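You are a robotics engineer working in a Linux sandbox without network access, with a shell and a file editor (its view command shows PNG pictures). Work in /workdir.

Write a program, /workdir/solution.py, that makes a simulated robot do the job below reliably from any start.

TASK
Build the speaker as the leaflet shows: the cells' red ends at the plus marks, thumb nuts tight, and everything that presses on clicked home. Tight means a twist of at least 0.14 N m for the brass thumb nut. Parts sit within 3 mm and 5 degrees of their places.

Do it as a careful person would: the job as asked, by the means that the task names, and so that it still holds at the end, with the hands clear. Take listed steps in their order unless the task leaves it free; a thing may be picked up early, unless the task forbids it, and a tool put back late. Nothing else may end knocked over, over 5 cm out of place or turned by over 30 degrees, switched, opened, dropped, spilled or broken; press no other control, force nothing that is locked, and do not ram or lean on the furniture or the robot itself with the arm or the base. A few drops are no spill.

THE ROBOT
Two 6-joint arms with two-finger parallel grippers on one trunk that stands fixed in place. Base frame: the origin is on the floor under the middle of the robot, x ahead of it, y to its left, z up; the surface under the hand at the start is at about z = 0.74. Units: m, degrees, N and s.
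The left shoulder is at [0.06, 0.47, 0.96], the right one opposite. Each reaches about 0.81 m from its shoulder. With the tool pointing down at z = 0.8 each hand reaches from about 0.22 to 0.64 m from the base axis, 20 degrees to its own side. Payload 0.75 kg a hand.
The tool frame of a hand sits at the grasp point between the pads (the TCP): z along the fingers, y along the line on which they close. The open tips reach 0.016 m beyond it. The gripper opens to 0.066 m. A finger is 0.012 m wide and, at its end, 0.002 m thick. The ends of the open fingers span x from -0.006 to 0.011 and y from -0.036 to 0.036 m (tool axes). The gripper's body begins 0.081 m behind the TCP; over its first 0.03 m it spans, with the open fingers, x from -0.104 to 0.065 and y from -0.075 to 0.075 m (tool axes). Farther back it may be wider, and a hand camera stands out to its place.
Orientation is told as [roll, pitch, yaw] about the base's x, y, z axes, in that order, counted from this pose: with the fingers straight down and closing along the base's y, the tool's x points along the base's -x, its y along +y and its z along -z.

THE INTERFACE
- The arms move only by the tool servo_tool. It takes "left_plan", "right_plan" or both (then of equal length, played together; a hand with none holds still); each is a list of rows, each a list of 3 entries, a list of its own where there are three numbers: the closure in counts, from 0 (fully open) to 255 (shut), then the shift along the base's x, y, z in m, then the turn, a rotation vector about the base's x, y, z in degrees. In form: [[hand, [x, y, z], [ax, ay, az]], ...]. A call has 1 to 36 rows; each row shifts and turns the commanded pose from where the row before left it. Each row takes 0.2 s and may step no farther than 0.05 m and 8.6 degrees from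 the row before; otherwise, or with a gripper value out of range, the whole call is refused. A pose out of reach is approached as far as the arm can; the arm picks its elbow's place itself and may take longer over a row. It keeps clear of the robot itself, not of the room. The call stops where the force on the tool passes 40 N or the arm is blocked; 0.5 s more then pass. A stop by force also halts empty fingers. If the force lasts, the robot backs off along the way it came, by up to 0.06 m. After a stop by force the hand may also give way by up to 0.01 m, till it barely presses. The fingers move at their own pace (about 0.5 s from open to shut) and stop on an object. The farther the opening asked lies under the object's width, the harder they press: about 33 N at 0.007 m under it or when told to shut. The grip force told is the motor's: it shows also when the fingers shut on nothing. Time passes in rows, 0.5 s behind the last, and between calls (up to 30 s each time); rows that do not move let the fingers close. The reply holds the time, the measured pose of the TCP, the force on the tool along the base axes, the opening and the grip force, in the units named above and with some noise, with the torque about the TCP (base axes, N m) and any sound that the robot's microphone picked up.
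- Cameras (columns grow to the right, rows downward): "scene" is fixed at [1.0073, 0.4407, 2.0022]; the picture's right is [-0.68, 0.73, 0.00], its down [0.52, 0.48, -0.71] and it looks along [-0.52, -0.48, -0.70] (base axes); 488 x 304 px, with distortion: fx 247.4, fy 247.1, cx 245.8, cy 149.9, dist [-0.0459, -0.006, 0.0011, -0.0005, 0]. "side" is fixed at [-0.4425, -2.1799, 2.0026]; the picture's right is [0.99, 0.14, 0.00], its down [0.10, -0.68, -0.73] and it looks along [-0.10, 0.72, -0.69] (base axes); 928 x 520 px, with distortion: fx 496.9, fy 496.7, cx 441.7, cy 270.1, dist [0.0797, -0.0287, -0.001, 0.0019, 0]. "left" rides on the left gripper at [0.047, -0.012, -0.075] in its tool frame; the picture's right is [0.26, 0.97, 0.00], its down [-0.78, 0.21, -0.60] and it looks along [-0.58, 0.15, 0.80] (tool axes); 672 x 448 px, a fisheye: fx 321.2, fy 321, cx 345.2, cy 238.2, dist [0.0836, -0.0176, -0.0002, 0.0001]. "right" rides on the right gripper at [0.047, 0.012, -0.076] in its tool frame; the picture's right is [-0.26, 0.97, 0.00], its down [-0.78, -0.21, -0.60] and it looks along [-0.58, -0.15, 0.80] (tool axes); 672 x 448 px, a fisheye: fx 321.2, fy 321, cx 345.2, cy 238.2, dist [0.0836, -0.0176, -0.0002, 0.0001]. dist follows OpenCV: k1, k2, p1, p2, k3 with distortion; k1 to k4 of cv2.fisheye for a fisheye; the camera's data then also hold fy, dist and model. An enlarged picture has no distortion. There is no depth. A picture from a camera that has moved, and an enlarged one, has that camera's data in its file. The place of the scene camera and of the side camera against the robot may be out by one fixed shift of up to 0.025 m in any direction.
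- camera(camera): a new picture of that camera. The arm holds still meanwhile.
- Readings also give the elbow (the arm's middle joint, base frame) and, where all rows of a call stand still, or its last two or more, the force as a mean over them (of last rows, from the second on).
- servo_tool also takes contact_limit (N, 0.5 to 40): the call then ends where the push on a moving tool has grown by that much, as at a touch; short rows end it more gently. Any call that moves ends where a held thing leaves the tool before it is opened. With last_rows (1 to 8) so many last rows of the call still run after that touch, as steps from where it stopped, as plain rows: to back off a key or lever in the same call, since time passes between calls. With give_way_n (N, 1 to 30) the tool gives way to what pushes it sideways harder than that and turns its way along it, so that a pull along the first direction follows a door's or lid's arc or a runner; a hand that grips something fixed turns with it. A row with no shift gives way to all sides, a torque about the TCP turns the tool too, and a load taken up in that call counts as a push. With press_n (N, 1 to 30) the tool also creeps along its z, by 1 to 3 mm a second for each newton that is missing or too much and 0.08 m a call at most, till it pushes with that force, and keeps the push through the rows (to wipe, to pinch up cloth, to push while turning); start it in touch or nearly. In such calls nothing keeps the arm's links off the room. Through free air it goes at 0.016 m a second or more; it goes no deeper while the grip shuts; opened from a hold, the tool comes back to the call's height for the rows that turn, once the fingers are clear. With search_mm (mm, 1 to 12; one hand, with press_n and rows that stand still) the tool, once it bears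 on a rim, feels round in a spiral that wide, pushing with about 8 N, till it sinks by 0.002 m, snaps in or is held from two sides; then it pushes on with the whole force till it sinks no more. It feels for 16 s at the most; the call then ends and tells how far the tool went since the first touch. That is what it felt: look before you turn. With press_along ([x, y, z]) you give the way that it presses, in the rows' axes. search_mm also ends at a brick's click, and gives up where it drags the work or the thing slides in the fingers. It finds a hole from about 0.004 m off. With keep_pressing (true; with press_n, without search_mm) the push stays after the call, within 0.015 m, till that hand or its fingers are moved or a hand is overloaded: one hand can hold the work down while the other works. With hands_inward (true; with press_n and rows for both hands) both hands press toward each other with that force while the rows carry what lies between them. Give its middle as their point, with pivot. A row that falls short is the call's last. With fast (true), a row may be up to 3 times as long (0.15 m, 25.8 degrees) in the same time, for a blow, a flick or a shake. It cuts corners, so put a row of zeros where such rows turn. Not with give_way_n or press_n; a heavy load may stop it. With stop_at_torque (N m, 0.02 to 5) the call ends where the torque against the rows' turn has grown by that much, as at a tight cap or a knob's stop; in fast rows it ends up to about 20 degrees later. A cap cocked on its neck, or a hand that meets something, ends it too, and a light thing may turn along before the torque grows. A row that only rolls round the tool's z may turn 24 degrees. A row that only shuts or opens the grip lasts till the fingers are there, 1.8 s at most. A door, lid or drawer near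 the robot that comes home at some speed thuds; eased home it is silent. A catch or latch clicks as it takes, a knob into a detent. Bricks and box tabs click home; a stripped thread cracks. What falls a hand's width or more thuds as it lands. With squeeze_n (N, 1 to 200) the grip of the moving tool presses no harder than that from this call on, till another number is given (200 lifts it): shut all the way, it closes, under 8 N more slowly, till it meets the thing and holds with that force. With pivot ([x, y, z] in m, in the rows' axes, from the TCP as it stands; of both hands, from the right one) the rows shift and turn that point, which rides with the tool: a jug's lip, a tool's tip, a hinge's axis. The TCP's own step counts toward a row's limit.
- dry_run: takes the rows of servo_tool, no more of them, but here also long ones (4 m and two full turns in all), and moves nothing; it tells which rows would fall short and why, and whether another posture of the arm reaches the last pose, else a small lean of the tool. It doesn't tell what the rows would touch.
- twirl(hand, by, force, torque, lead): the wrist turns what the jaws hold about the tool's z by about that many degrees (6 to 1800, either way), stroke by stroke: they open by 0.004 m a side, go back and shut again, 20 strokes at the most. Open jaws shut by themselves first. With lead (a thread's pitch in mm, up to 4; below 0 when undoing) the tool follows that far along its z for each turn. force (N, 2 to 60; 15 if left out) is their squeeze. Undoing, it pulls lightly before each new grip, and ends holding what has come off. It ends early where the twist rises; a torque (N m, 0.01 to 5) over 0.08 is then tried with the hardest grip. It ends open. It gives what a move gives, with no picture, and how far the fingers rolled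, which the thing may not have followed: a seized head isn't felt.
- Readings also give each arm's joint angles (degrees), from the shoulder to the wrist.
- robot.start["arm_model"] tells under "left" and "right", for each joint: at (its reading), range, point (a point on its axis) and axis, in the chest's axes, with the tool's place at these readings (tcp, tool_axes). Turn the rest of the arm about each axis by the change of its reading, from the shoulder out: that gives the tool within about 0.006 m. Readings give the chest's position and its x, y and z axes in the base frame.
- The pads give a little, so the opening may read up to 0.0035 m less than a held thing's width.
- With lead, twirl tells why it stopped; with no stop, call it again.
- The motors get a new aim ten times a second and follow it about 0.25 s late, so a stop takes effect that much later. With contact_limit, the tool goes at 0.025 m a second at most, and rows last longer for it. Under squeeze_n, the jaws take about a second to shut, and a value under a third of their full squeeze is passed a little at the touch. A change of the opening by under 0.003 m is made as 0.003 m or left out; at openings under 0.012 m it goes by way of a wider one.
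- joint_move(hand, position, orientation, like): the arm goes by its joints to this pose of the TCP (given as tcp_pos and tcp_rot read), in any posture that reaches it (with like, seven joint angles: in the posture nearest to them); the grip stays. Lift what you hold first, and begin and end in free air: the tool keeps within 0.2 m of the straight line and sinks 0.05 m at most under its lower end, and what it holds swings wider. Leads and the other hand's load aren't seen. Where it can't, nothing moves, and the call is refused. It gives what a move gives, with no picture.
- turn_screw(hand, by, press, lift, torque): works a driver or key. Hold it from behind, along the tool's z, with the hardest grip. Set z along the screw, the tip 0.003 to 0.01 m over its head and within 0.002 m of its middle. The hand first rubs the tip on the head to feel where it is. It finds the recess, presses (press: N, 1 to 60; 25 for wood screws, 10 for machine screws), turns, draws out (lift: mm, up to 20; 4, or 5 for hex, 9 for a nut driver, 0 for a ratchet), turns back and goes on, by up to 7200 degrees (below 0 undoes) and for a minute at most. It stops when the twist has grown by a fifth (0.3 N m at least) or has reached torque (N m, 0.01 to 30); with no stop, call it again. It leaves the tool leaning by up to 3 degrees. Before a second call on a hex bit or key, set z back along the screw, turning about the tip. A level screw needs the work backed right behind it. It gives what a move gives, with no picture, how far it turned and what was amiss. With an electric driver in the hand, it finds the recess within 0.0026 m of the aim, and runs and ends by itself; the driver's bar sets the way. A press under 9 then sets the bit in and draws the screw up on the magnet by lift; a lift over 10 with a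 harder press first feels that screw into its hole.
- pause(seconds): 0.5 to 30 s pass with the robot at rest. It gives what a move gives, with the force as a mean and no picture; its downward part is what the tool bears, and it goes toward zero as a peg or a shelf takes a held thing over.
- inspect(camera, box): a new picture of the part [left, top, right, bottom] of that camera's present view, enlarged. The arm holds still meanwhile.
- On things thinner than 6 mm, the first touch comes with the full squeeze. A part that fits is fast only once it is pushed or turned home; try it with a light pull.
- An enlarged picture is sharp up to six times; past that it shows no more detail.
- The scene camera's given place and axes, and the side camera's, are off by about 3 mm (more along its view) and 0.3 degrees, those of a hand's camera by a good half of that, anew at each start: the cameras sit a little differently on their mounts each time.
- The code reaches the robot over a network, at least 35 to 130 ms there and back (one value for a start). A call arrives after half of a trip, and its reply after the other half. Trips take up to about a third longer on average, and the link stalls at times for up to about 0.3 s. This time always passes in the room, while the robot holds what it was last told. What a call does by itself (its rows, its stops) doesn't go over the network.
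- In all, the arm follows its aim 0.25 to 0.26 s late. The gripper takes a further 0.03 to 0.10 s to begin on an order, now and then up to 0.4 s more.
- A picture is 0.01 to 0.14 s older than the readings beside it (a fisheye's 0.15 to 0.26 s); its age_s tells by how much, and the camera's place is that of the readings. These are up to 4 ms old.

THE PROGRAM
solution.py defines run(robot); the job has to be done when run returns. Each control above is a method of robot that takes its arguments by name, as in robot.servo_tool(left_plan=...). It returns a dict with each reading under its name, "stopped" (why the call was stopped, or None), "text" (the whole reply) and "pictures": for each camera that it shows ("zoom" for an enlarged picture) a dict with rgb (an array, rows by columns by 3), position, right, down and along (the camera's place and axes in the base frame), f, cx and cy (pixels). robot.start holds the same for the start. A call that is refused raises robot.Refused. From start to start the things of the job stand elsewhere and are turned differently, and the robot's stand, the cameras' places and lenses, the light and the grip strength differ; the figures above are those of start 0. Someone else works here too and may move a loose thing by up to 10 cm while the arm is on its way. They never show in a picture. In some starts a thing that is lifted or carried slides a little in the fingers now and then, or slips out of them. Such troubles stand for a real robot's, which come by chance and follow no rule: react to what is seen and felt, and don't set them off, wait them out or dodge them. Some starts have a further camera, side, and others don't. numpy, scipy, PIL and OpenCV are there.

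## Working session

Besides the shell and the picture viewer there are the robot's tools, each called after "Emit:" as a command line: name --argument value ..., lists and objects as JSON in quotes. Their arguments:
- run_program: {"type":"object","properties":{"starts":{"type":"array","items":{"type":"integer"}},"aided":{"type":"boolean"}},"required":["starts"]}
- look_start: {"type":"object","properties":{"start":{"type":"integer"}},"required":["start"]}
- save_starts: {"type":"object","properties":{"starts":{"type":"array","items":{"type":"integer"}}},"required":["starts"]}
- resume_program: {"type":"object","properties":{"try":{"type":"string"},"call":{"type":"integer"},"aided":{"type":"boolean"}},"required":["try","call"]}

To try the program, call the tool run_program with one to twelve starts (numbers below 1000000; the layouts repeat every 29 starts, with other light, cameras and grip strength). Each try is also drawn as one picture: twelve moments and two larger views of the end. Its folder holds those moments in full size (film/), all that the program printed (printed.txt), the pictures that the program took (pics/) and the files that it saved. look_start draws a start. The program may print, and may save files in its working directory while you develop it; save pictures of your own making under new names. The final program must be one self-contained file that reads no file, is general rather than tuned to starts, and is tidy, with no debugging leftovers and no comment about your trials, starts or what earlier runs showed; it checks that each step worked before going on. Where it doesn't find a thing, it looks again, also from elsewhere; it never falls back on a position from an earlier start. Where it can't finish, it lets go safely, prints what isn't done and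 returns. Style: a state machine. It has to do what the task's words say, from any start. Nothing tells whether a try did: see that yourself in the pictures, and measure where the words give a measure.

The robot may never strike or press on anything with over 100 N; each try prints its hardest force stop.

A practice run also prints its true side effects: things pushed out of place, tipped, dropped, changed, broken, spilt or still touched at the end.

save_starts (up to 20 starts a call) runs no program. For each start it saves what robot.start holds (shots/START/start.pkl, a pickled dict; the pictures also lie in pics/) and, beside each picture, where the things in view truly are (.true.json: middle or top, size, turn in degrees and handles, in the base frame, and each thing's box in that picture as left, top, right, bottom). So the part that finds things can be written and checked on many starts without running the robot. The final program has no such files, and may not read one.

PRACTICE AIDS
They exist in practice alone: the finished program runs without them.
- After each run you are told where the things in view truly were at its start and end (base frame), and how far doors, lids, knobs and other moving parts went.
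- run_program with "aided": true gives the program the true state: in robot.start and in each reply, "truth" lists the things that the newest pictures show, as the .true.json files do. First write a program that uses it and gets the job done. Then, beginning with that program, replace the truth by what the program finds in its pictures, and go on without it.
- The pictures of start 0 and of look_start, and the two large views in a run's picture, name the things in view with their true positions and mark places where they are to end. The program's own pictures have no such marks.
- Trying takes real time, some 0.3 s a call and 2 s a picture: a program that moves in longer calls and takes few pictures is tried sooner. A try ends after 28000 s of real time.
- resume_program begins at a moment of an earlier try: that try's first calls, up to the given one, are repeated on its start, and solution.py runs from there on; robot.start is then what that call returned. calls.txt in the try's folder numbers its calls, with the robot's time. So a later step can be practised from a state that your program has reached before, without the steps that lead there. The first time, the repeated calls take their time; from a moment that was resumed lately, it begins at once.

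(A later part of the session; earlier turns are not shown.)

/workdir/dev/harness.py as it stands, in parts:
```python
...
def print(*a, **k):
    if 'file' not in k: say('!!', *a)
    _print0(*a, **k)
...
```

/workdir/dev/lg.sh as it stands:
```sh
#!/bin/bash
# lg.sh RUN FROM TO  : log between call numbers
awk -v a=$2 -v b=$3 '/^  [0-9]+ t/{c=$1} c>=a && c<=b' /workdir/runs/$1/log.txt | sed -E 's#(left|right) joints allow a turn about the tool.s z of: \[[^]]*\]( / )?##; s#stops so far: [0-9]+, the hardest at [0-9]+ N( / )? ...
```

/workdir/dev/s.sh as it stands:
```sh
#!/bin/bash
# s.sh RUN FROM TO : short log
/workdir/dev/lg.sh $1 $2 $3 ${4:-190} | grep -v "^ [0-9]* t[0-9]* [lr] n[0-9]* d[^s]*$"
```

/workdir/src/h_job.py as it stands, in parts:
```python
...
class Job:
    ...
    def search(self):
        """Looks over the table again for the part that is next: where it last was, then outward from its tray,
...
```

```bash
cd /workdir; cat > dev/ins.py <<'E'
import sys,re,glob
for run in sys.argv[1:]:
    print('==',run); cur=None; out=''
    for l in open(f'/workdir/runs/{run}/log.txt'):
        if l.startswith('STATE'):
            w=l.split(); st=w[1]
            if st=='insert': out+='\n%s@%s %s%s '%(w[5],w[3],w[6][:6],w[-3][0])
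            if st in('press','push'): out+=' '+st[:4].upper()
        elif l.startswith('   left') and 'miss' in l:
            m=[float(x) for x in re.findall(r'-?\d+\.?\d*',l)]; out+=' (%.1f|%.1f,%.1f)'%(m[0],m[4],m[5])
        elif l.startswith('   left') and st=='press': out+=' '+l.split()[1]
        elif 'heard' in l:
            F=re.search(r'F\[(.*?)\]',l); o=re.search(r' o([\d.]+) g(\d+)',l); out+=' *%s[%s%s]'%(l.split('heard: ')[1].split()[0],st[:3],' open' if st!='push' and o and int(o[2])<5 else ' %.0f'%float(F[1].split()[2]))
        elif l.startswith('   off seat'):
            m=[float(x) for x in re.findall(r'-?\d+\.?\d*',l)]; out+=' off(%.1f,%.1f,%.1f)'%tuple(m[3:6])
        elif l.startswith('!!'): out+=' !'+l[3:25].strip()
    print(out)
E
python3 dev/ins.py 031_start{22,9,3,12,1,14}
```

```text
== 031_start22

0@120 celll  (6.9|0.3,-0.2) PRES 3.7 *snap[pre 13] 1.3 off(-0.3,-0.2,1.0)
1@153 celll  (4.1|0.1,-0.7) PRES *snap[pre 12] 2.4 off(-0.1,0.8,2.5)
2@188 amplifl  (0.4|0.2,-0.9) PRES 0.4 off(0.6,0.0,0.1)
3@220 frontl  (3.1|-0.0,-0.6) PRES 3.1 off(0.8,-0.2,0.1)
8@258 driverr  (-0.1|0.4,0.8) PRES -0.1 off(1.1,0.6,-0.0)
9@298 driverr  (0.2|0.3,0.3) PRES 0.2 off(0.5,1.0,0.1)
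10@339 griller  (9.5|1.0,1.0) (9.4|1.6,0.8) (9.7|-0.8,0.3) (11.6|1.0,2.4) (9.3|0.9,-0.5) (11.4|-0.6,1.7) (9.7|1.7,0.6) !insert: the grille doe
10@402 griller  (1.7|0.1,0.6) PRES 1.7 1.7 1.6 *snap[pre 22] 0.9 off(-0.1,-0.3,1.2)
11@441 griller  (6.6|-0.1,0.5) PRES 6.6 6.6 6.5 6.2 5.9 5.4 off(0.1,-0.1,2.7) PUSH *snap[pus 23] off(-0.1,0.2,1.9)
12@498 tweeter  (6.7|0.5,1.6) (6.3|2.3,0.6) (5.1|0.8,-0.3) PRES 0.9 0.9 0.9 0.8 *snap[pre 24] -0.3 off(0.1,0.0,0.5)
13@557 tweeter  (9.2|0.2,-0.0) (11.1|2.2,1.2) (6.6|-1.5,-1.3) (10.5|1.9,2.3) (6.4|1.4,-0.4) (6.3|-1.1,-0.1) (6.6|1.7,-0.3) !insert: the tweeter do
13@621 tweeter  (9.7|1.5,1.0) (11.5|2.7,2.2) (6.2|-0.4,-0.5) (9.2|-0.1,1.1) (6.9|0.2,-1.3) (5.9|-0.8,-0.2) (6.9|2.5,-0.8) !insert: the tweeter do
13@673 tweeter  (9.4|0.7,-0.1) (10.3|1.4,0.7) (8.2|-0.6,-0.8) (13.4|0.6,2.4) (6.4|-0.3,-1.9) (10.3|-1.0,1.1) (6.5|0.6,-2.1) !insert: the tweeter do
13@735 tweeter  (10.0|0.6,0.6) (9.3|2.1,0.4) (6.4|-1.1,-0.6) (9.9|1.1,1.2) (7.0|0.1,-1.4) (9.4|-0.3,1.2) (8.2|1.2,-0.2) !insert: the tweeter do
13@801 tweeter  (9.6|0.7,-0.3) (11.4|1.9,0.6) (9.9|-1.1,0.4) (13.0|0.2,1.9) (6.2|0.5,-1.7) (10.3|-0.6,0.8) (6.7|1.0,-1.9) !insert: the tweeter do !Not done: tweeter, vol !calls 855 pics 99 sim
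== 031_start9

0@119 celll  (5.9|0.0,-0.5) PRES 2.4 *snap[pre 15] 0.7 off(-0.2,0.0,1.2)
1@156 celll  (7.4|-0.5,-0.3) PRES 3.8 *snap[pre 15] 1.9 off(-0.5,1.0,2.2)
2@192 amplifl  (0.2|0.1,-1.4) PRES 0.2 off(0.5,-0.1,0.1)
3@226 frontl  (-1.1|-0.1,-0.2) PRES -1.0 off(1.2,0.6,-1.0)
8@262 driverr  (-0.5|0.4,1.3) PRES -0.5 off(0.8,0.9,0.1)
9@308 driverr  (0.4|0.2,0.3) PRES 0.4 off(-0.0,-0.0,0.2)
10@351 griller  (8.9|0.1,0.1) (9.3|1.5,1.2) (6.2|-0.5,0.8) PRES 6.2 6.0 6.0 5.9 5.3 3.2 off(-0.2,-0.3,2.6) PUSH *snap[pus 20] off(-0.2,-0.4,1.6)
11@429 griller  (12.0|1.2,1.5) (11.7|1.7,1.8) (9.9|-0.8,0.1) (11.8|0.8,1.9) (10.6|0.3,-0.9) (10.8|-0.5,1.4) (10.8|1.4,-0.3) !insert: the grille doe
11@496 griller  (11.9|1.0,0.4) (11.2|1.4,0.6) (2.0|0.2,0.6) PRES 1.5 *snap[pre 16] 0.8 off(-0.2,0.1,1.5)
12@546 tweeter  (0.3|0.8,1.0) PRES 0.2 0.1 -0.0 -0.2 *snap[pre 25] -1.3 off(0.1,0.1,0.4)
13@585 tweeter  (1.5|1.6,0.3) PRES 1.6 1.5 1.3 *snap[pre 24] 0.1 off(-0.0,0.1,0.9)
14@623 volumer  (0.0|0.7,0.9) PRES -0.1 -0.2 -0.3 *snap[pre 18] -1.5 off(1.2,0.5,-2.8)
15@663 greenr  *snap[ins 12] (-0.8|0.5,0.6) PRES off(-0.1,0.7,0.9)
16@698 whiter  (0.0|0.4,-0.0) PRES 0.0 -0.1 -0.2 *snap[pre 26] -1.0 off(-0.2,0.1,0.6)
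17@738 oranger  (-0.1|0.5,0.1) PRES -0.1 0.1 -0.2 *snap[pre 22] -1.2 off(-0.9,0.5,0.5) !The speaker is built. !calls 756 pics 111 sim
== 031_start3

0@113 celll  (6.6|-0.5,-0.0) PRES 5.6 3.1 *snap[pre 14] 0.9 off(-0.2,-0.1,1.1)
1@148 celll  (6.4|0.4,-0.1) PRES 2.6 *snap[pre 15] 0.8 off(-0.3,1.0,1.8)
2@188 amplifl  (0.0|0.8,-0.8) PRES -0.0 off(0.7,-0.6,0.5)
3@223 frontl  (12.7|0.7,-0.8) (12.8|2.8,0.9) (12.3|-1.6,-1.3) (12.9|0.1,2.3) (13.0|1.1,-2.1) (-1.1|-1.5,1.0) PRES -1.1 off(-1.1,-1.5,-1.9)
8@305 driverr  (0.4|1.2,0.7) PRES 0.3 off(0.6,1.0,-0.0)
9@351 driverr  (0.5|0.3,0.1) PRES 0.4 off(0.4,0.9,-0.0)
10@394 griller  (9.5|0.8,-0.1) (1.9|1.5,1.2) PRES 1.8 *snap[pre 14] 1.0 off(-0.2,-0.3,1.3)
11@442 griller  (12.2|0.6,0.7) (12.2|1.0,1.9) (10.2|-0.9,-0.8) (12.2|0.7,1.5) (2.4|-0.1,-1.7) PRES 2.1 *snap[pre 16] 1.3 off(-0.1,0.2,1.4)
12@512 tweeter  (1.2|1.4,0.3) PRES 1.2 1.2 1.2 1.2 1.2 1.2 off(0.2,-0.2,1.4) PUSH off(0.1,0.4,1.2) PUSH *snap[pus 25] off(0.1,0.1,0.1) !pick: the fingers came !pick: the fingers came !pick: the fingers came !pick: the fingers came !pick: the fingers came !SKIPPED tweeter
14@661 volumer  (1.3|0.6,0.3) PRES 1.3 1.3 1.0 1.0 *snap[pre 24] -0.1 off(1.3,0.9,-3.4)
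15@698 greenr  (0.4|1.3,1.2) PRES 0.4 0.4 0.3 *snap[pre 21] -0.5 off(-0.2,0.8,2.1)
16@734 whiter  (-0.5|1.7,0.0) PRES -0.6 -0.6 -0.7 -0.8 *snap[pre 26] -1.8 off(-0.2,0.3,0.9)
17@772 oranger  (7.5|-0.1,2.0) (7.6|1.2,1.0) (1.6|-0.4,-0.8) PRES 1.3 *snap[pre 15] 0.5 off(-0.2,2.0,-0.8) !The speaker is built. !calls 801 pics 116 sim
== 031_start12

0@118 celll  (5.8|-0.5,-0.0) PRES 2.2 *snap[pre 12] 0.5 off(-0.3,0.1,1.4)
1@149 celll  (10.3|1.2,0.4) PRES 4.7 2.1 *snap[pre 20] -0.3 off(-0.4,1.0,1.6)
2@185 amplifl  (0.6|-0.2,-0.5) PRES 0.5 off(0.5,-0.2,0.7)
3@218 frontl  (5.6|-0.2,-0.5) PRES 5.5 off(0.6,0.2,0.4)
8@253 driverr  (-0.1|0.4,1.5) PRES -0.0 off(1.2,0.9,-0.3)
9@301 driverr  (-0.2|0.6,0.5) PRES -0.2 off(0.8,0.4,0.4)
10@342 griller  (1.3|-0.3,1.1) PRES 1.3 1.1 1.1 *snap[pre 22] -0.6 off(-0.2,-0.4,0.8)
11@383 griller  (2.0|-0.5,0.1) PRES *snap[pre 8] 1.0 off(0.0,0.2,1.5)
12@418 tweeter  (0.9|-0.0,0.8) PRES 0.9 0.7 0.7 0.7 0.6 0.6 off(0.2,0.7,1.0) PUSH *snap[pus 22] off(0.2,0.4,-0.1)
13@468 tweeter  (5.1|0.1,-0.4) PRES 4.6 4.5 4.5 4.5 4.6 4.5 off(0.3,0.8,0.8) PUSH *snap[pus 25] off(-0.4,1.0,-0.1)
14@519 volumer  *snap[ins 11] (0.2|0.5,0.3) PRES off(1.3,0.2,-1.0)
15@550 greenr  (0.3|0.2,0.5) PRES *snap[pre 12] -0.4 off(0.5,-0.2,1.1)
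16@582 whiter  (7.6|1.8,2.0) (7.6|2.3,2.5) *snap[ins 14] (0.7|-1.3,-0.1) PRES off(0.6,0.8,-0.4)
17@636 oranger  (0.3|0.0,0.5) PRES *snap[pre 10] -0.7 off(0.6,0.7,-0.8) !The speaker is built. !calls 653 pics 106 sim
== 031_start1

0@116 celll  (5.9|0.7,1.0) PRES 2.7 *snap[pre 15] 1.4 off(-0.3,0.0,1.7)
1@147 celll  *snap[ins 9] (0.9|0.7,0.4) PRES off(-0.1,1.0,2.9)
2@181 amplifl  (0.6|0.5,-0.4) PRES 0.5 off(-0.1,-0.4,0.3)
3@208 frontl  (-0.6|1.6,0.7) PRES -0.5 off(0.2,0.1,-0.3)
8@247 driverr  (-0.5|1.2,1.3) PRES -0.7 off(-0.3,0.3,-0.2)
9@293 driverr  (1.4|1.3,1.4) PRES 1.2 off(0.5,1.1,-0.0)
10@330 griller  (9.1|0.7,2.0) (1.3|2.1,1.1) PRES 1.3 1.0 *snap[pre 15] 0.1 off(-0.2,-0.3,1.2)
11@383 griller  (9.3|0.7,1.4) (9.2|2.5,1.8) (8.9|-1.3,0.7) (10.7|0.1,2.5) *snap[ins 12] (0.2|0.5,-1.1) PRES off(-0.1,0.0,1.2)
12@451 tweeter  (0.7|1.3,1.1) PRES 0.6 0.4 0.2 *snap[pre 22] -0.7 off(0.2,0.5,-0.0)
13@497 tweeter  (0.8|0.7,0.6) PRES 0.7 0.6 0.5 *snap[pre 24] -0.5 off(0.1,1.3,-0.1)
14@531 volumer  (0.7|1.1,0.5) PRES *snap[pre 8] -0.2 off(1.0,0.4,-0.2)
15@563 greenr  *snap[ins 8] (-1.3|1.8,0.7) PRES off(-0.1,-0.8,1.8)
16@600 whiter  (7.6|-0.1,0.1) (1.8|1.7,1.6) PRES 1.7 1.7 *snap[pre 16] 0.9 off(1.0,0.1,1.4)
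17@642 oranger  (5.1|1.3,1.6) (-0.7|2.2,1.1) PRES -0.9 -1.0 *snap[pre 18] -1.9 off(0.5,0.8,1.9) !The speaker is built. !calls 670 pics 103 sim
== 031_start14

0@111 celll  (6.4|1.7,-0.3) PRES 2.6 *snap[pre 16] 1.6 off(-0.2,-0.1,1.4)
1@144 celll  (2.5|1.4,-0.4) PRES 2.4 *snap[pre 13] 0.7 off(-0.5,1.0,2.4)
2@186 amplifl  (-0.1|0.5,-0.6) PRES -0.1 off(0.3,-0.4,0.3)
3@219 frontl  (2.7|0.6,-1.2) PRES 3.0 off(0.2,-0.2,0.2)
8@253 driverr  (-0.7|1.0,0.7) PRES -0.7 off(-1.0,0.3,-0.2)
9@299 driverr  (0.3|0.6,0.8) PRES 0.3 off(-0.4,-0.9,0.1)
10@339 griller  (1.7|1.0,1.1) PRES 1.6 1.5 *snap[pre 20] 0.2 off(-0.3,-0.3,1.2)
11@375 griller  (2.1|0.4,-0.3) PRES 0.8 *snap[pre 17] 0.4 off(-0.2,-0.0,1.4)
12@412 tweeter  (0.2|1.1,0.3) PRES 0.1 0.1 *snap[pre 17] -0.9 off(0.1,0.2,0.3)
13@451 tweeter  (0.5|0.9,0.6) PRES 0.5 0.4 0.4 0.3 0.1 *snap[pre 33] -0.7 off(-0.0,0.3,0.2)
14@490 volumer  (6.5|0.6,0.2) (0.9|2.7,1.5) PRES 0.8 *snap[pre 14] -0.4 off(1.8,1.5,-1.5)
15@533 greenr  (4.8|0.5,0.8) (-1.1|2.7,1.3) PRES -1.2 *snap[pre 16] -2.0 off(0.4,0.1,1.7)
16@584 whiter  (2.6|1.1,0.0) PRES *snap[pre 10] 2.0 off(-0.1,-0.2,2.9)
17@613 oranger  (-0.1|1.5,0.6) PRES -0.1 -0.2 -0.4 *snap[pre 23] -1.3 off(-0.2,0.8,1.7) !The speaker is built. !calls 633 pics 103 sim
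```

```bash
cd /workdir; dev/lg.sh 031_start22 540 572 200; dev/s.sh 031_start22 605 625 200 | grep -E "pin|view"
```

```text
 540 t706 r n4 d[-11.8 -5.3 -35.2] -> p[421.4 -214.1 780.9] F[0.9 1.4 4.] T[-0.13 0.23 -0.08] o33.1 g0 
 541 t707 r n2 d[3.5 0.8 0.8] -> p[421. -214.9 778.2] F[-8. -5.9 2.2] T[0.21 -0.22 0.04] o33.1 g0 
 542 t708 r n2 d[2.3 2.7 -0.4] -> p[422.3 -213.8 777.8] F[-6.8 -5.5 2.9] T[-0.12 0.24 -0.1] o33.1 g0 
 543 t709 r n2 d[1.2 0.7 2.3] -> p[424.2 -212.3 778.9] F[-6.9 -6.1 1.3] T[0.02 0.01 -0.08] o33.1 g0 
 544 t710 r n2 d[-1.9 -1.6 3.8] -> p[424.2 -212.3 778.9] F[5.1 2.7 -2.8] T[0.16 -0.16 0.01] o33.1 g0 
 545 t711 r n2 d[-1.3 -1. -0.6] -> p[421.7 -214.1 777.6] F[7.1 5.6 -3.1] T[-0.13 0.2 -0.04] o33.1 g0 
 view 83 right call 546 (422.9 -216.5 778.0 | -0.1 -0.2 117.1)
 pin tweeter s1.00 a1.00 sh1.00 t1.00 (421.0 -218.2 740.8 | -0.3 0.1 30.0) d[0.01 -0.2 0. 0.1 -0.58 0.14]
 547 t712 r n2 d[-1.3 -0.3 -13.4] -> p[422.1 -213.8 771.4] F[-1.6 -1.6 3.7] T[-0.14 0.24 -0.05] o33.1 g0 
 548 t713 r n2 d[1.2 1. -4.8] -> p[421.8 -214. 766.1] F[-4.1 -4.1 3.2] T[-0.15 0.29 -0.05] o33.1 g0 
 549 t714 r n2 d[0.9 0.9 -0.4] -> p[421.6 -214.2 764.7] F[-6.4 -4.9 3.2] T[-0.08 0.16 -0.02] o33.1 g0 
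 550 t715 r n2 d[1.1 1.1 -0.6] -> p[422.8 -213.3 763.7] F[-6.9 -6.1 3.9] T[-0.14 0.29 -0.06] o33.1 g0 
 551 t717 r n3 d[0. 0. 0.] -> p[423.5 -212.5 763.5] F[-2.2 -2.5 2.8] T[-0.1 0.22 -0.06] o19.4 g33 
 552 t719 r n6 d[3. -0. 58.4] -> p[423.1 -213.9 809.3] F[-0.3 -0.1 -6.7] T[0.16 -0.27 0.04] o19.4 g33 
STATE place call 552 step 13 tweeter right t719 real1199
 553 t721 r n7 d[-86.1 114.4 55.2] -> p[340.9 -98.3 875.7] F[-6.3 -9. -0.6] T[0.19 -0.19 0.07] o19.4 g33 
 554 t722 r n5 d[-1. -3.2 -37.1] -> p[341.9 -97.6 842.7] F[0.3 1.9 4.5] T[-0.19 0.24 -0.08] o19.4 g32 
 view 84 right call 555 (342.7 -98.7 843.4 | 0.1 0.2 91.4)
 pin tweeter s0.85 a0.85 sh0.82 t1.00 (339.5 -101.9 820.3 | -0.1 -0.4 49.6) d[0.4 -0.16 -0. -0.59 -0.2 0.41]
 pin front panel s0.92 a0.92 sh0.60 t1.00 (334.7 0.2 782.8 | 0.2 0.2 -90.6) d[-0.27 -0.01 -0.15 3.19 -2.11 -3.08]
 556 t724 r n4 d[-4.7 -13.2 -23.1] -> p[336.4 -110.7 820.] F[1.2 1.8 3.9] T[-0.18 0.22 -0.1] o19.4 g33 
 view 85 right call 557 (337.5 -111.9 820.5 | -0.2 -0.3 70.0)
 pin tweeter s0.82 a0.82 sh0.82 t1.00 (334.0 -115.3 797.6 | 0.4 0.1 49.2) d[-0. 0.23 -0. -0.17 -0.05 0.11]
 pin front panel s0.89 a0.89 sh0.41 t1.00 (335.1 -0.0 783.0 | 0.3 0.3 -90.7) d[-0.02 0.12 -0.07 0.43 -0.26 0.12]
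STATE insert call 557 step 13 tweeter right t724 real1208
 558 t725 r n2 d[-0.5 4.3 -5.4] -> p[335.9 -110.8 812.4] F[-3.9 -4.9 3.5] T[-0.2 0.21 -0.06] o19.4 g33 
 559 t726 r n2 d[1.2 2.2 -0.4] -> p[336.5 -108.2 811.1] F[-2.9 -5.1 3.] T[0.03 -0.03 0.05] o19.4 g33 
 above [0.12 -0.01 -0.08 -0.25 0.07 -2.3]
 560 t728 r n2 d[0.6 -1. -3.7] -> p[336.8 -108.3 810.9] F[-5. -6.5 8.] T[-0.07 0.24 -0.05] o19.4 g33 
 561 t728 r n2 d[-0.7 -0.4 -3.5] -> p[336.9 -108.3 810.8] F[-6.7 -9.1 10.7] T[0.09 0.11 0.12] o19.4 g33 
 left 9.2 miss [0.05 -0.06 0.24 0.19 -0.03 9.18]
 562 t730 r n3 d[3.8 2.8 16.6] -> p[337.7 -107.8 813.6] F[-3.1 -4. -3.4] T[0.23 -0.14 0.03] o19.4 g32 
 above [-0.11 0.14 -0.03 -0.44 -0.22 0.2]
 563 t731 r n2 d[-3. -3.2 -12.2] -> p[338.8 -107.1 812.8] F[-3.7 -5.3 8.] T[0.12 0.14 -0.03] o19.4 g32 
 564 t732 r n2 d[-1.4 -0.1 -3.] -> p[338.9 -107.1 812.7] F[0.4 -1.4 14.1] T[-0.05 0.37 -0.04] o19.4 g32 
 left 11.1 miss [0.12 -0.17 0.12 2.22 1.19 11.07]
 565 t733 r n3 d[-0.8 2.5 16.3] -> p[336.4 -107.7 811.8] F[7.4 9.9 -4.5] T[-0.3 0.06 0.02] o19.4 g33 
 566 t734 r n2 d[0.5 -2.2 -0.3] -> p[335.7 -109.2 811.7] F[7.3 11. -4.4] T[-0.2 0.21 -0.04] o19.4 g33 
 above [0.01 -0.15 -0.08 0.21 -0.19 -1.77]
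 567 t735 r n2 d[-1.6 -0.9 -12.3] -> p[335.3 -108.8 810.9] F[-2.8 -4.1 1.9] T[0.07 -0.12 0.04] o19.4 g33 
 568 t736 r n2 d[0.2 -0.9 -3.3] -> p[335. -109.6 808.3] F[-2.9 -1.8 5.] T[-0.16 0.2 -0.11] o19.4 g33 
 569 t737 r n2 d[-0.5 -0. -3.7] -> p[335.2 -109.5 808.2] F[0.3 0. 14.2] T[-0.09 0.31 0.15] o19.4 g33 
 left 6.6 miss [-0.04 -0.02 0.38 -1.51 -1.28 6.56]
 570 t738 r n3 d[3.5 6.5 21.] -> p[335.9 -107.8 811.9] F[-0.8 -1.2 -5.] T[0.25 -0.12 0.01] o19.4 g33 
 571 t739 r n2 d[0.2 -1.6 -10.9] -> p[336.3 -107.4 812.2] F[-2.4 -3.1 5.2] T[-0.15 0.25 0.01] o19.4 g33 
 572 t740 r n2 d[0.2 0.6 0.] -> p[336.3 -107.3 812.2] F[-4.4 -5.9 4.4] T[-0.02 0.13 0.06] o19.4 g33 
 view 86 right call 616 (346.9 -0.7 960.5 | 2.3 4.5 66.5)
 pin front panel s1.00 a1.00 sh1.09 t1.00 (333.6 1.5 784.1 | 0.3 0.1 -90.5) d[0.18 -0.09 0.12 -1.45 1.59 1.11]
 view 87 right call 619 (341.4 -101.6 842.7 | 0.3 -0.1 -74.6)
 pin tweeter s0.85 a0.85 sh0.82 t1.00 (338.2 -104.8 819.7 | -0.3 -0.3 49.4) d[0.09 -0.14 -0. 0.11 0.06 -0.03]
 pin front panel s0.99 a0.99 sh0.59 t1.00 (335.2 0.3 783.0 | 0.2 0.2 -90.6) d[-0.23 0.24 -0.09 1.75 -1.19 -2.9]
 view 88 right call 621 (337.8 -110.9 819.0 | -0.4 -0.5 47.6)
 pin tweeter s0.84 a0.84 sh0.82 t1.00 (334.3 -114.3 796.0 | 0.5 0.1 49.2) d[-0.01 -0.01 0. -0.06 -0.04 0.03]
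 pin front panel s0.92 a0.92 sh0.39 t1.00 (335.7 0.4 782.9 | 0.3 0.3 -90.7) d[-0.03 0.09 -0.04 0.53 0.13 -0.08]
```

```bash
cd /workdir; python3 dev/vw.py 031_start22 "[84,85,88]" 520 3
```

```text
(no output)
```

View /tmp/a.png

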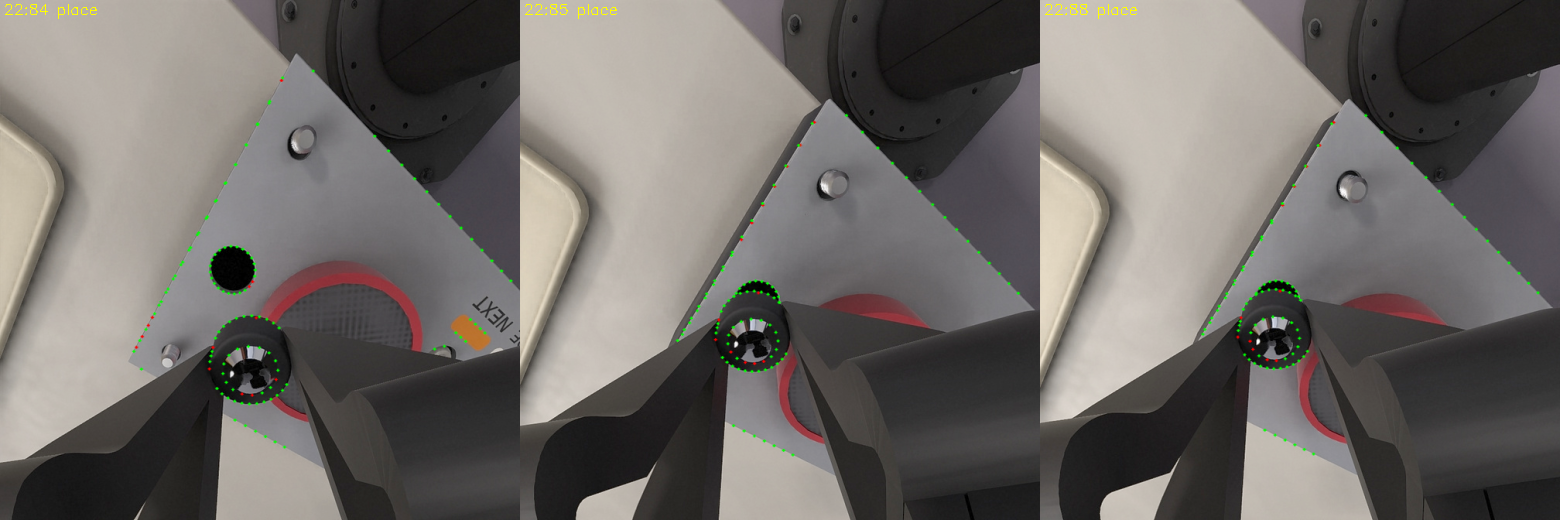

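```bash
cd /workdir; dev/lg.sh 031_start6 306 424 170 | grep -vE "^ [0-9]+ t[0-9]+ [lr] n[0-9]+ d[^s]*$" | grep -vE "stock (thumb|gr|tw|vol|wh|or)|^ shell|off seat|left |above" | head -90
```

```text
 plan right lean 12 spot None
STATE pick call 307 step 8 driver right t441 real613
 view 59 right call 311 (686.1 -432.8 832.2 | 12.0 -0.3 -3.2)
 pin driver s0.96 a0.96 sh1.00 t1.00 (659.0 -434.5 744.3 | -0.2 0.0 0.0) d[0.11 -0.01 0. -2.1 -0.82 1.91]
 view 60 right call 314 (659.2 -435.4 804.2 | 12.1 0.2 1.8)
 pin driver s0.89 a0.89 sh1.00 t1.00 (658.5 -434.5 744.0 | -0.1 0.0 0.0) d[0.03 0.11 0. -0.45 0.03 -0.36]
STATE place call 319 step 8 driver right t456 real629
STATE recover call 320 step 8 driver right t457 real631
STATE search call 322 step 8 driver right t461 real633
 view 61 right call 324 (632.8 -435.2 970.2 | 8.5 2.9 22.9)
 stock driver 0.96 (665.0 -313.2 743.5 | -0.6 0.3 -0.0)
STATE choose call 324 step 8 driver right t463 real636
 plan right lean 17 spot None
STATE pick call 324 step 8 driver right t463 real636
 view 62 right call 328 (691.7 -314.6 838.7 | 17.7 2.5 6.7)
 pin driver s0.19 a0.19 sh1.00 t0.75 (668.7 -326.1 744.7 | -0.3 0.0 10.0) d[0.31 0.23 0. 3.74 -12.88 1.18]
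STATE search call 328 step 8 driver right t468 real642
 view 63 right call 330 (620.8 -303.1 970.6 | 12.7 -7.6 -37.7)
 spot driver s0.94 (586.1 -378.1 743.6 | 0.0 -0.1 -0.0) 
 spot driver s0.57 (664.9 -388.3 744.2 | 0.1 0.1 0.0) 
 stock driver 0.94 (586.1 -378.1 743.6 | 0.0 -0.1 -0.0)
 stock driver 0.57 (664.9 -388.3 744.2 | 0.1 0.1 0.0)
STATE choose call 330 step 8 driver right t472 real646
 plan right lean 12 spot None
STATE pick call 330 step 8 driver right t472 real646
 view 64 right call 334 (609.6 -375.7 841.9 | 12.1 2.7 15.0)
 pin driver s0.99 a0.99 sh1.00 t1.00 (584.3 -378.0 743.2 | 0.0 0.0 10.0) d[-0.13 0.03 0. -1.81 0.18 -0.34]
 view 65 right call 341 (586.3 -377.5 802.6 | 12.0 2.2 11.2)
 pin driver s0.94 a0.94 sh1.00 t1.00 (583.9 -377.9 743.3 | -0.0 0.0 10.0) d[0.02 -0.06 0. -0.36 0.09 0.04]
STATE place call 348 step 8 driver right t492 real665
 view 66 right call 351 (436.2 30.3 868.9 | 7.5 9.5 53.4)
 pin driver s0.92 a0.92 sh0.93 t1.00 (435.7 30.1 823.3 | 0.1 -0.4 50.1) d[0.13 -0.05 -0. 0.2 0.36 -0.15]
 pin front panel s0.88 a0.88 sh0.75 t1.00 (425.9 -48.4 786.4 | 0.3 0.1 -90.0) d[-0.02 0.14 -0.12 0.11 0.69 -1.06]
 view 67 right call 353 (426.4 17.6 839.0 | 7.1 8.5 49.5)
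 pin driver s0.91 a0.91 sh0.93 t1.00 (425.5 16.6 793.4 | 0.5 0.7 50.1) d[0.01 0.04 -0. -0.04 -0.01 0.04]
 pin front panel s0.88 a0.88 sh0.65 t1.00 (425.5 -48.7 785.9 | 0.2 0.1 -89.9) d[-0.03 -0.05 0.05 -0.43 -0.29 -0.5]
STATE insert call 353 step 8 driver right t498 real674
STATE press call 367 step 8 driver right t513 real706
STATE check call 371 step 8 driver right t519 real730
 view 68 right call 372 (434.0 30.0 850.8 | 7.9 9.0 48.2)
 pin front panel s0.88 a0.88 sh0.73 t1.00 (426.0 -47.5 786.2 | 0.3 0.0 -90.1) d[0.09 0.04 -0.11 0.5 1.16 0.36]
 pin driver s0.96 a0.96 sh0.82 t1.00 (426.0 20.4 762.1 | 0.0 0.1 -90.1) d[-0.12 -0.24 0. 0.04 -0.09 -0.38]
STATE choose call 372 step 8 driver right t519 real731
 plan right lean 12 spot None
STATE pick call 372 step 9 driver right t519 real731
 view 69 right call 376 (685.0 -386.3 837.3 | 11.7 2.5 13.6)
 pin driver s0.41 a0.41 sh1.00 t0.88 (668.9 -385.8 747.0 | -0.1 0.0 10.0) d[0.06 -0.18 0. 4.01 2.53 2.81]
STATE search call 376 step 9 driver right t526 real738
 view 70 right call 378 (634.1 -419.2 970.9 | 13.5 6.7 27.6)
 spot lying driver s0.57 (690.8 -544.3 755.1 | -5.3 -53.1 84.2) 
 view 71 right call 380 (509.6 -367.4 954.6 | 0.5 -0.0 -34.1)
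 spot driver s0.58 (568.3 -316.9 741.1 | 0.1 0.1 -0.0) 
 spot lying driver s0.57 (560.8 -463.0 755.4 | -4.1 -53.0 85.0) 
 view 72 right call 382 (615.4 -394.9 947.5 | 8.7 4.3 27.7)
 view 73 right call 384 (587.9 -202.4 939.3 | 17.2 7.4 21.2)
 view 74 right call 386 (501.6 -174.4 947.2 | 0.7 -0.0 -28.4)
 stock driver 0.52 (560.8 -463.0 755.4 | -4.1 -53.0 85.0)
STATE choose call 386 step 9 driver right t546 real768
 plan right lean 50 spot (527.3 -80.0 740.0 | 0.0 0.0 0.0)
STATE pick call 386 step 9 driver right t546 real769
 view 75 right call 390 (556.2 -525.9 825.3 | 0.7 17.8 -89.5)
 pin driver s0.25 a0.25 sh0.99 t0.70 (565.0 -458.6 755.9 | -4.3 -52.7 -95.2) d[-0.69 -0.04 -0.23 4.19 4.41 0.52]
STATE search call 390 step 9 driver right t556 real778
 view 76 right call 392 (568.4 -499.4 974.7 | -1.6 1.1 -41.8)
 view 77 right call 394 (501.3 -384.0 952.5 | 0.8 -0.7 -52.9)
 view 78 right call 396 (605.7 -378.7 945.0 | 8.6 -4.2 -26.7)
 spot driver s0.56 (575.1 -316.0 740.3 | -0.0 0.1 0.0) 
 view 79 right call 398 (579.8 -186.0 937.8 | 19.4 0.6 2.1)
 spot lying driver s0.56 (591.0 -321.8 757.1 | -33.9 40.1 -49.1) 
 view 80 right call 400 (491.4 -190.0 951.4 | 0.5 -0.9 -103.0)
 view 81 right call 402 (635.3 -386.0 948.7 | 9.4 -0.5 2.2)
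 view 82 right call 404 (405.7 -379.8 954.7 | 0.7 -0.1 1.3)
 view 83 right call 406 (608.1 -546.3 940.3 | 7.9 -3.9 -27.1)
 spot lying driver s0.58 (692.8 -578.5 755.1 | 7.8 -51.8 97.6) 
 spot lying driver s0.60 (716.2 -575.3 756.4 | -2.9 -52.9 85.8) 
 stock driver 0.55 (716.2 -575.3 756.4 | -2.9 -52.9 85.8)
STATE choose call 406 step 9 driver right t593 real830
!! choose: no hand can take the driver to its place
STATE recover call 406 step 9 driver right t593 real830
 view 84 right call 410 (434.4 -51.9 964.9 | 2.8 4.2 62.3)
 pin front panel s0.96 a0.96 sh1.57 t1.00 (425.9 -47.7 784.9 | 0.2 -0.1 -90.0) d[0.1 -0.1 0.03 -0.11 -0.18 -1.32]
STATE choose call 410 step 9 driver right t602 real837
STATE search call 410 step 9 driver right t602 real837
 view 85 right call 412 (652.5 -619.1 964.1 | 18.9 3.2 12.4)
 spot lying driver s0.59 (845.9 -614.6 756.8 | -52.0 -10.4 11.6) 
 spot lying driver s0.73 (763.9 -701.2 756.3 | 4.8 -52.6 95.5) 
 spot lying driver s0.58 (836.0 -617.8 755.1 | -53.1 -3.1 2.1) 
 view 86 right call 414 (513.0 -363.8 950.3 | 0.2 0.0 -17.5)
 spot lying driver s0.56 (559.5 -462.2 754.7 | -4.4 -52.6 84.8) 
 view 87 right call 416 (614.0 -394.0 944.9 | 8.8 4.1 25.7)
```

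```bash
cd /workdir; dev/lg.sh 031_start3 566 600 190
```

```text
 566 t704 r n3 d[0. 0. 0.] -> p[335.7 110.6 827.6] F[1. 4.5 0.9] T[-0.33 0.05 0.] o33.3 g0 
 567 t706 r n6 d[1.6 8.2 30.5] -> p[338.8 122.7 873.4] F[-5.9 -13. -0.7] T[0.18 -0.03 -0.02] o33.3 g0 
STATE check call 567 step 12 tweeter right t706 real1209
 view 80 right call 568 (340.0 132.7 879.2 | 8.4 20.8 67.2)
 pin front panel s0.51 a1.00 sh0.15 t1.00 (334.1 4.8 787.2 | 0.1 0.1 -91.5) d[-0.02 -0.01 0.1 -0.66 -1.38 0.22]
 pin tweeter s0.96 a0.96 sh0.98 t1.00 (337.1 118.9 782.8 | 0.0 -0.3 -91.5) d[0.36 -0.04 -0. 0.06 0.08 0.09]
 off seat [0.36 -0.04 -0. 0.06 0.08 0.09]
STATE choose call 568 step 12 tweeter right t706 real1210
 plan right lean 70 spot (374.0 -38.2 791.2 | 0.1 0.1 -91.5)
STATE pick call 568 step 13 tweeter right t706 real1213
 569 t710 r n3 d[0. 0. 0.] -> p[338.8 122.8 873.3] F[-4.1 -10.5 -0.1] T[0.16 -0.06 -0.01] o33.3 g0 
 570 t712 r n8 d[72.7 -268.2 15.2] -> p[411.7 -143. 882.9] F[12.6 14.2 -3.2] T[0.28 -0.1 0.04] o33.3 g0 
 571 t714 r n6 d[-4.3 -2.3 -86.2] -> p[406.9 -147.4 811.] F[0.9 0.9 3.4] T[-0.18 0.23 -0.05] o33.3 g0 
 view 81 right call 572 (410.5 -138.4 807.6 | -1.6 -20.7 85.2)
 pin tweeter s0.84 a0.84 sh1.00 t0.70 (410.2 -168.3 748.0 | 4.7 57.1 85.2) d[-0.78 0.05 -0.67 -2.2 -0.32 -2.55]
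 573 t715 r n4 d[2. -12. -30.] -> p[407.4 -158.1 780.7] F[0.4 -0.3 4.1] T[-0.12 0.26 -0.07] o33.3 g0 
 574 t716 r n2 d[-1.1 5.3 0.8] -> p[407.4 -158. 780.2] F[-9.8 -11. 3.5] T[0.29 -0.16 0.21] o33.3 g0 
 575 t717 r n2 d[1.2 4.1 8.1] -> p[407.1 -157.7 780.1] F[-0.5 -3.5 -0.7] T[-0.13 0.03 0.14] o33.3 g0 
 576 t718 r n2 d[0.7 1.9 -0.2] -> p[408.7 -156.8 780.1] F[5.7 3.8 1.2] T[0.16 0.18 0.24] o33.9 g1 
 577 t719 r n2 d[-2.8 0.8 -6.] -> p[408.6 -156.8 780.2] F[-0.5 -4.4 5.6] T[0.17 0.15 0.38] o33.6 g1 
 578 t720 r n2 d[-1.3 1.4 -0.4] -> p[408.7 -156.8 780.3] F[-6.2 -10.9 6.3] T[0.45 -0.05 0.52] o33.6 g2 
 view 82 right call 579 (412.6 -148.0 777.0 | -1.6 -21.4 85.6)
 pin tweeter s0.76 a0.76 sh1.00 t0.70 (409.9 -167.8 746.2 | 6.3 56.9 83.6) d[1.17 -0.15 -1.61 -0.23 0.52 -1.77]
 580 t721 r n2 d[-1.6 -3.3 -10.3] -> p[409.2 -156.8 779.9] F[0. -5.3 18.2] T[0.32 0.6 0.33] o33.9 g2 
!! pick: the fingers came down on something
STATE recover call 580 step 13 tweeter right t721 real1250
 581 t722 r n3 d[0. 0. 0.] -> p[409.2 -156.7 779.9] F[-2.2 -5.7 17.2] T[0.29 0.59 0.32] o33.9 g2 
 582 t724 r n6 d[5.2 3.3 64.2] -> p[403.9 -148.2 819.6] F[-0.5 -0.5 -6.6] T[0.19 -0.23 0.12] o33.3 g0 
 583 t727 r n11 d[-64.7 139.3 147.2] -> p[345.4 -6.5 969.7] F[-3.5 -5.3 -4.1] T[0.05 -0.14 0.01] o33.3 g0 
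 view 83 right call 584 (348.1 2.9 970.4 | 3.2 3.7 38.5)
 pin front panel s0.98 a0.98 sh1.18 t1.00 (334.2 5.4 784.9 | 0.1 -0.0 -90.9) d[0.14 0.09 0.58 0.09 0.61 -2.26]
STATE choose call 584 step 13 tweeter right t727 real1260
 plan right lean 70 spot (291.8 -78.9 789.9 | 0.0 0.0 -90.9)
STATE pick call 584 step 13 tweeter right t727 real1263
 585 t730 r n3 d[0. 0. 0.] -> p[345.5 -6.2 970.8] F[-1.6 -3.9 -4.2] T[0.1 -0.12 0.03] o33.3 g0 
 586 t732 r n6 d[63.1 -142.7 -106.1] -> p[408.3 -146.4 878.8] F[-1.6 -1.1 1.8] T[0.24 -0.15 0.] o33.3 g0 
 587 t734 r n6 d[-1.5 2.2 -74.1] -> p[405.3 -146. 804.5] F[2.1 1.4 3.7] T[-0.22 0.27 -0.1] o33.3 g0 
 view 84 right call 588 (409.4 -137.2 801.0 | -1.9 -21.7 84.2)
 pin tweeter s0.81 a0.81 sh1.00 t0.70 (410.4 -168.1 747.3 | 4.8 57.1 85.2) d[0.37 -0.03 -0.04 0.23 0.25 -0.62]
 589 t735 r n3 d[2.6 -12.6 -23.9] -> p[407.3 -158.3 781.] F[1. 2. 4.3] T[-0.22 0.19 -0.06] o33.3 g0 
 590 t736 r n2 d[-0.3 5.3 0.9] -> p[407. -158. 778.6] F[-9.5 -12.5 2.8] T[0.26 -0.19 0.12] o33.3 g0 
 591 t737 r n2 d[1.2 3.1 -0.5] -> p[407.6 -157.1 778.3] F[-13.2 -15.8 5.6] T[0.43 -0.13 0.29] o33.6 g2 
 592 t738 r n2 d[1.4 3.2 7.] -> p[407.9 -157.2 778.4] F[-3.5 -6.8 2.9] T[0.24 0.19 0.33] o33.9 g2 
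 593 t739 r n2 d[-1.2 2.3 -0.6] -> p[408.3 -156.9 778.6] F[-4.9 -9.3 2.] T[0.21 -0.01 0.44] o33.6 g1 
 594 t740 r n2 d[-1.6 0.8 -2.6] -> p[409.2 -156.4 779.] F[-2.6 -6.4 4.4] T[-0.06 0.27 0.31] o33.6 g2 
 view 85 right call 595 (413.1 -147.6 775.7 | -1.7 -21.0 86.0)
 pin tweeter s0.76 a0.76 sh1.00 t0.70 (410.2 -168.0 746.7 | 5.1 57.0 84.9) d[-0.15 0. -0.32 -0.17 0.07 -0.65]
 596 t741 r n2 d[-2.4 -3.1 -11.9] -> p[409.9 -155.6 778.6] F[-3.5 -7.6 16.4] T[0.35 0.46 0.34] o33.9 g2 
!! pick: the fingers came down on something
STATE recover call 596 step 13 tweeter right t741 real1297
 597 t742 r n3 d[0. 0. 0.] -> p[409.9 -155.6 778.6] F[-3.6 -7.6 15.7] T[0.27 0.49 0.34] o33.9 g2 
 598 t744 r n6 d[6.2 3.8 64.3] -> p[406.3 -146.7 819.3] F[-1. -0.2 -5.9] T[0.22 -0.22 0.05] o33.3 g0 
 599 t747 r n11 d[-66.6 138.9 146.6] -> p[345.6 -6.2 968.3] F[-2.7 -4.2 -5.4] T[0. -0.07 -0.02] o33.3 g0 
 view 86 right call 600 (348.2 3.4 969.4 | 3.6 3.9 35.3)
 pin front panel s0.99 a0.99 sh1.15 t1.00 (335.1 7.2 785.1 | 0.1 -0.1 -90.3) d[0.05 0.1 0.64 0.98 1.73 -0.81]
STATE choose call 600 step 13 tweeter right t747 real1309
 plan right lean 70 spot (293.6 -77.6 789.9 | 0.0 0.0 -90.3)
STATE pick call 600 step 13 tweeter right t747 real1312
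```

```bash
cd /workdir; python3 dev/vw.py 031_start6 "[60,61,63,69,70,76]" 480 3 nofit; cp /tmp/a.png /tmp/b.png; python3 dev/vw.py 031_start3 "[81,82,85]" 480 3; dev/lg.sh 031_start6 315 322 330
```

```text
 315 t450 r n2 d[-3.4 2.7 -19.6] -> p[654.5 -444.5 798.] F[-4.9 -0.1 0.2] T[0.12 -0.18 0.05] o63.7 g0 
 316 t452 r n2 d[2.3 0.6 -5.8] -> p[655.8 -443.6 794.9] F[-14.2 -1. 2.7] T[0.08 0.08 0.01] o63.7 g0 
 317 t452 r n2 d[0.7 -1.5 -2.7] -> p[656.2 -443.7 792.] F[-12.9 0.2 3.1] T[0.02 0.18 -0.02] o63.7 g0 
 318 t454 r n3 d[0. 0. 0.] -> p[658.2 -444.5 791.7] F[-7.3 -0.9 1.7] T[-0.09 -0.2 0.01] o50.8 g33 
 319 t456 r n6 d[0.5 1.7 59.1] -> p[654.9 -442.7 829.4] F[1. -0.3 -6.9] T[-0.05 -0.19 0.02] o50.8 g33 
STATE place call 319 step 8 driver right t456 real629
 320 t457 r n17 d[-217.8 466.7 32.3] -> p[653.4 -433.1 882.] F[-17.6 -3.2 -2.4] T[0.17 -0.15 0.] o0.0 g20 stopped in row 4 (right hand): the held thing left the tool; the commanded pose is now the measured one
!! place: the right arm was stopped: stopped in row 4 (right hand): the held thing left the tool; the commanded pose is now the measured one
STATE recover call 320 step 8 driver right t457 real631
 321 t460 r n3 d[0. 0. 0.] -> p[654.8 -444.3 882.1] F[8.8 -0.4 1.] T[0.04 0.22 0.02] o11.9 g0 
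 322 t461 r n2 d[0. 0. 0.] -> p[654.7 -444.3 882.] F[7.9 0.7 1.5] T[0.03 0.15 0.04] o11.9 g0 
STATE search call 322 step 8 driver right t461 real633
```

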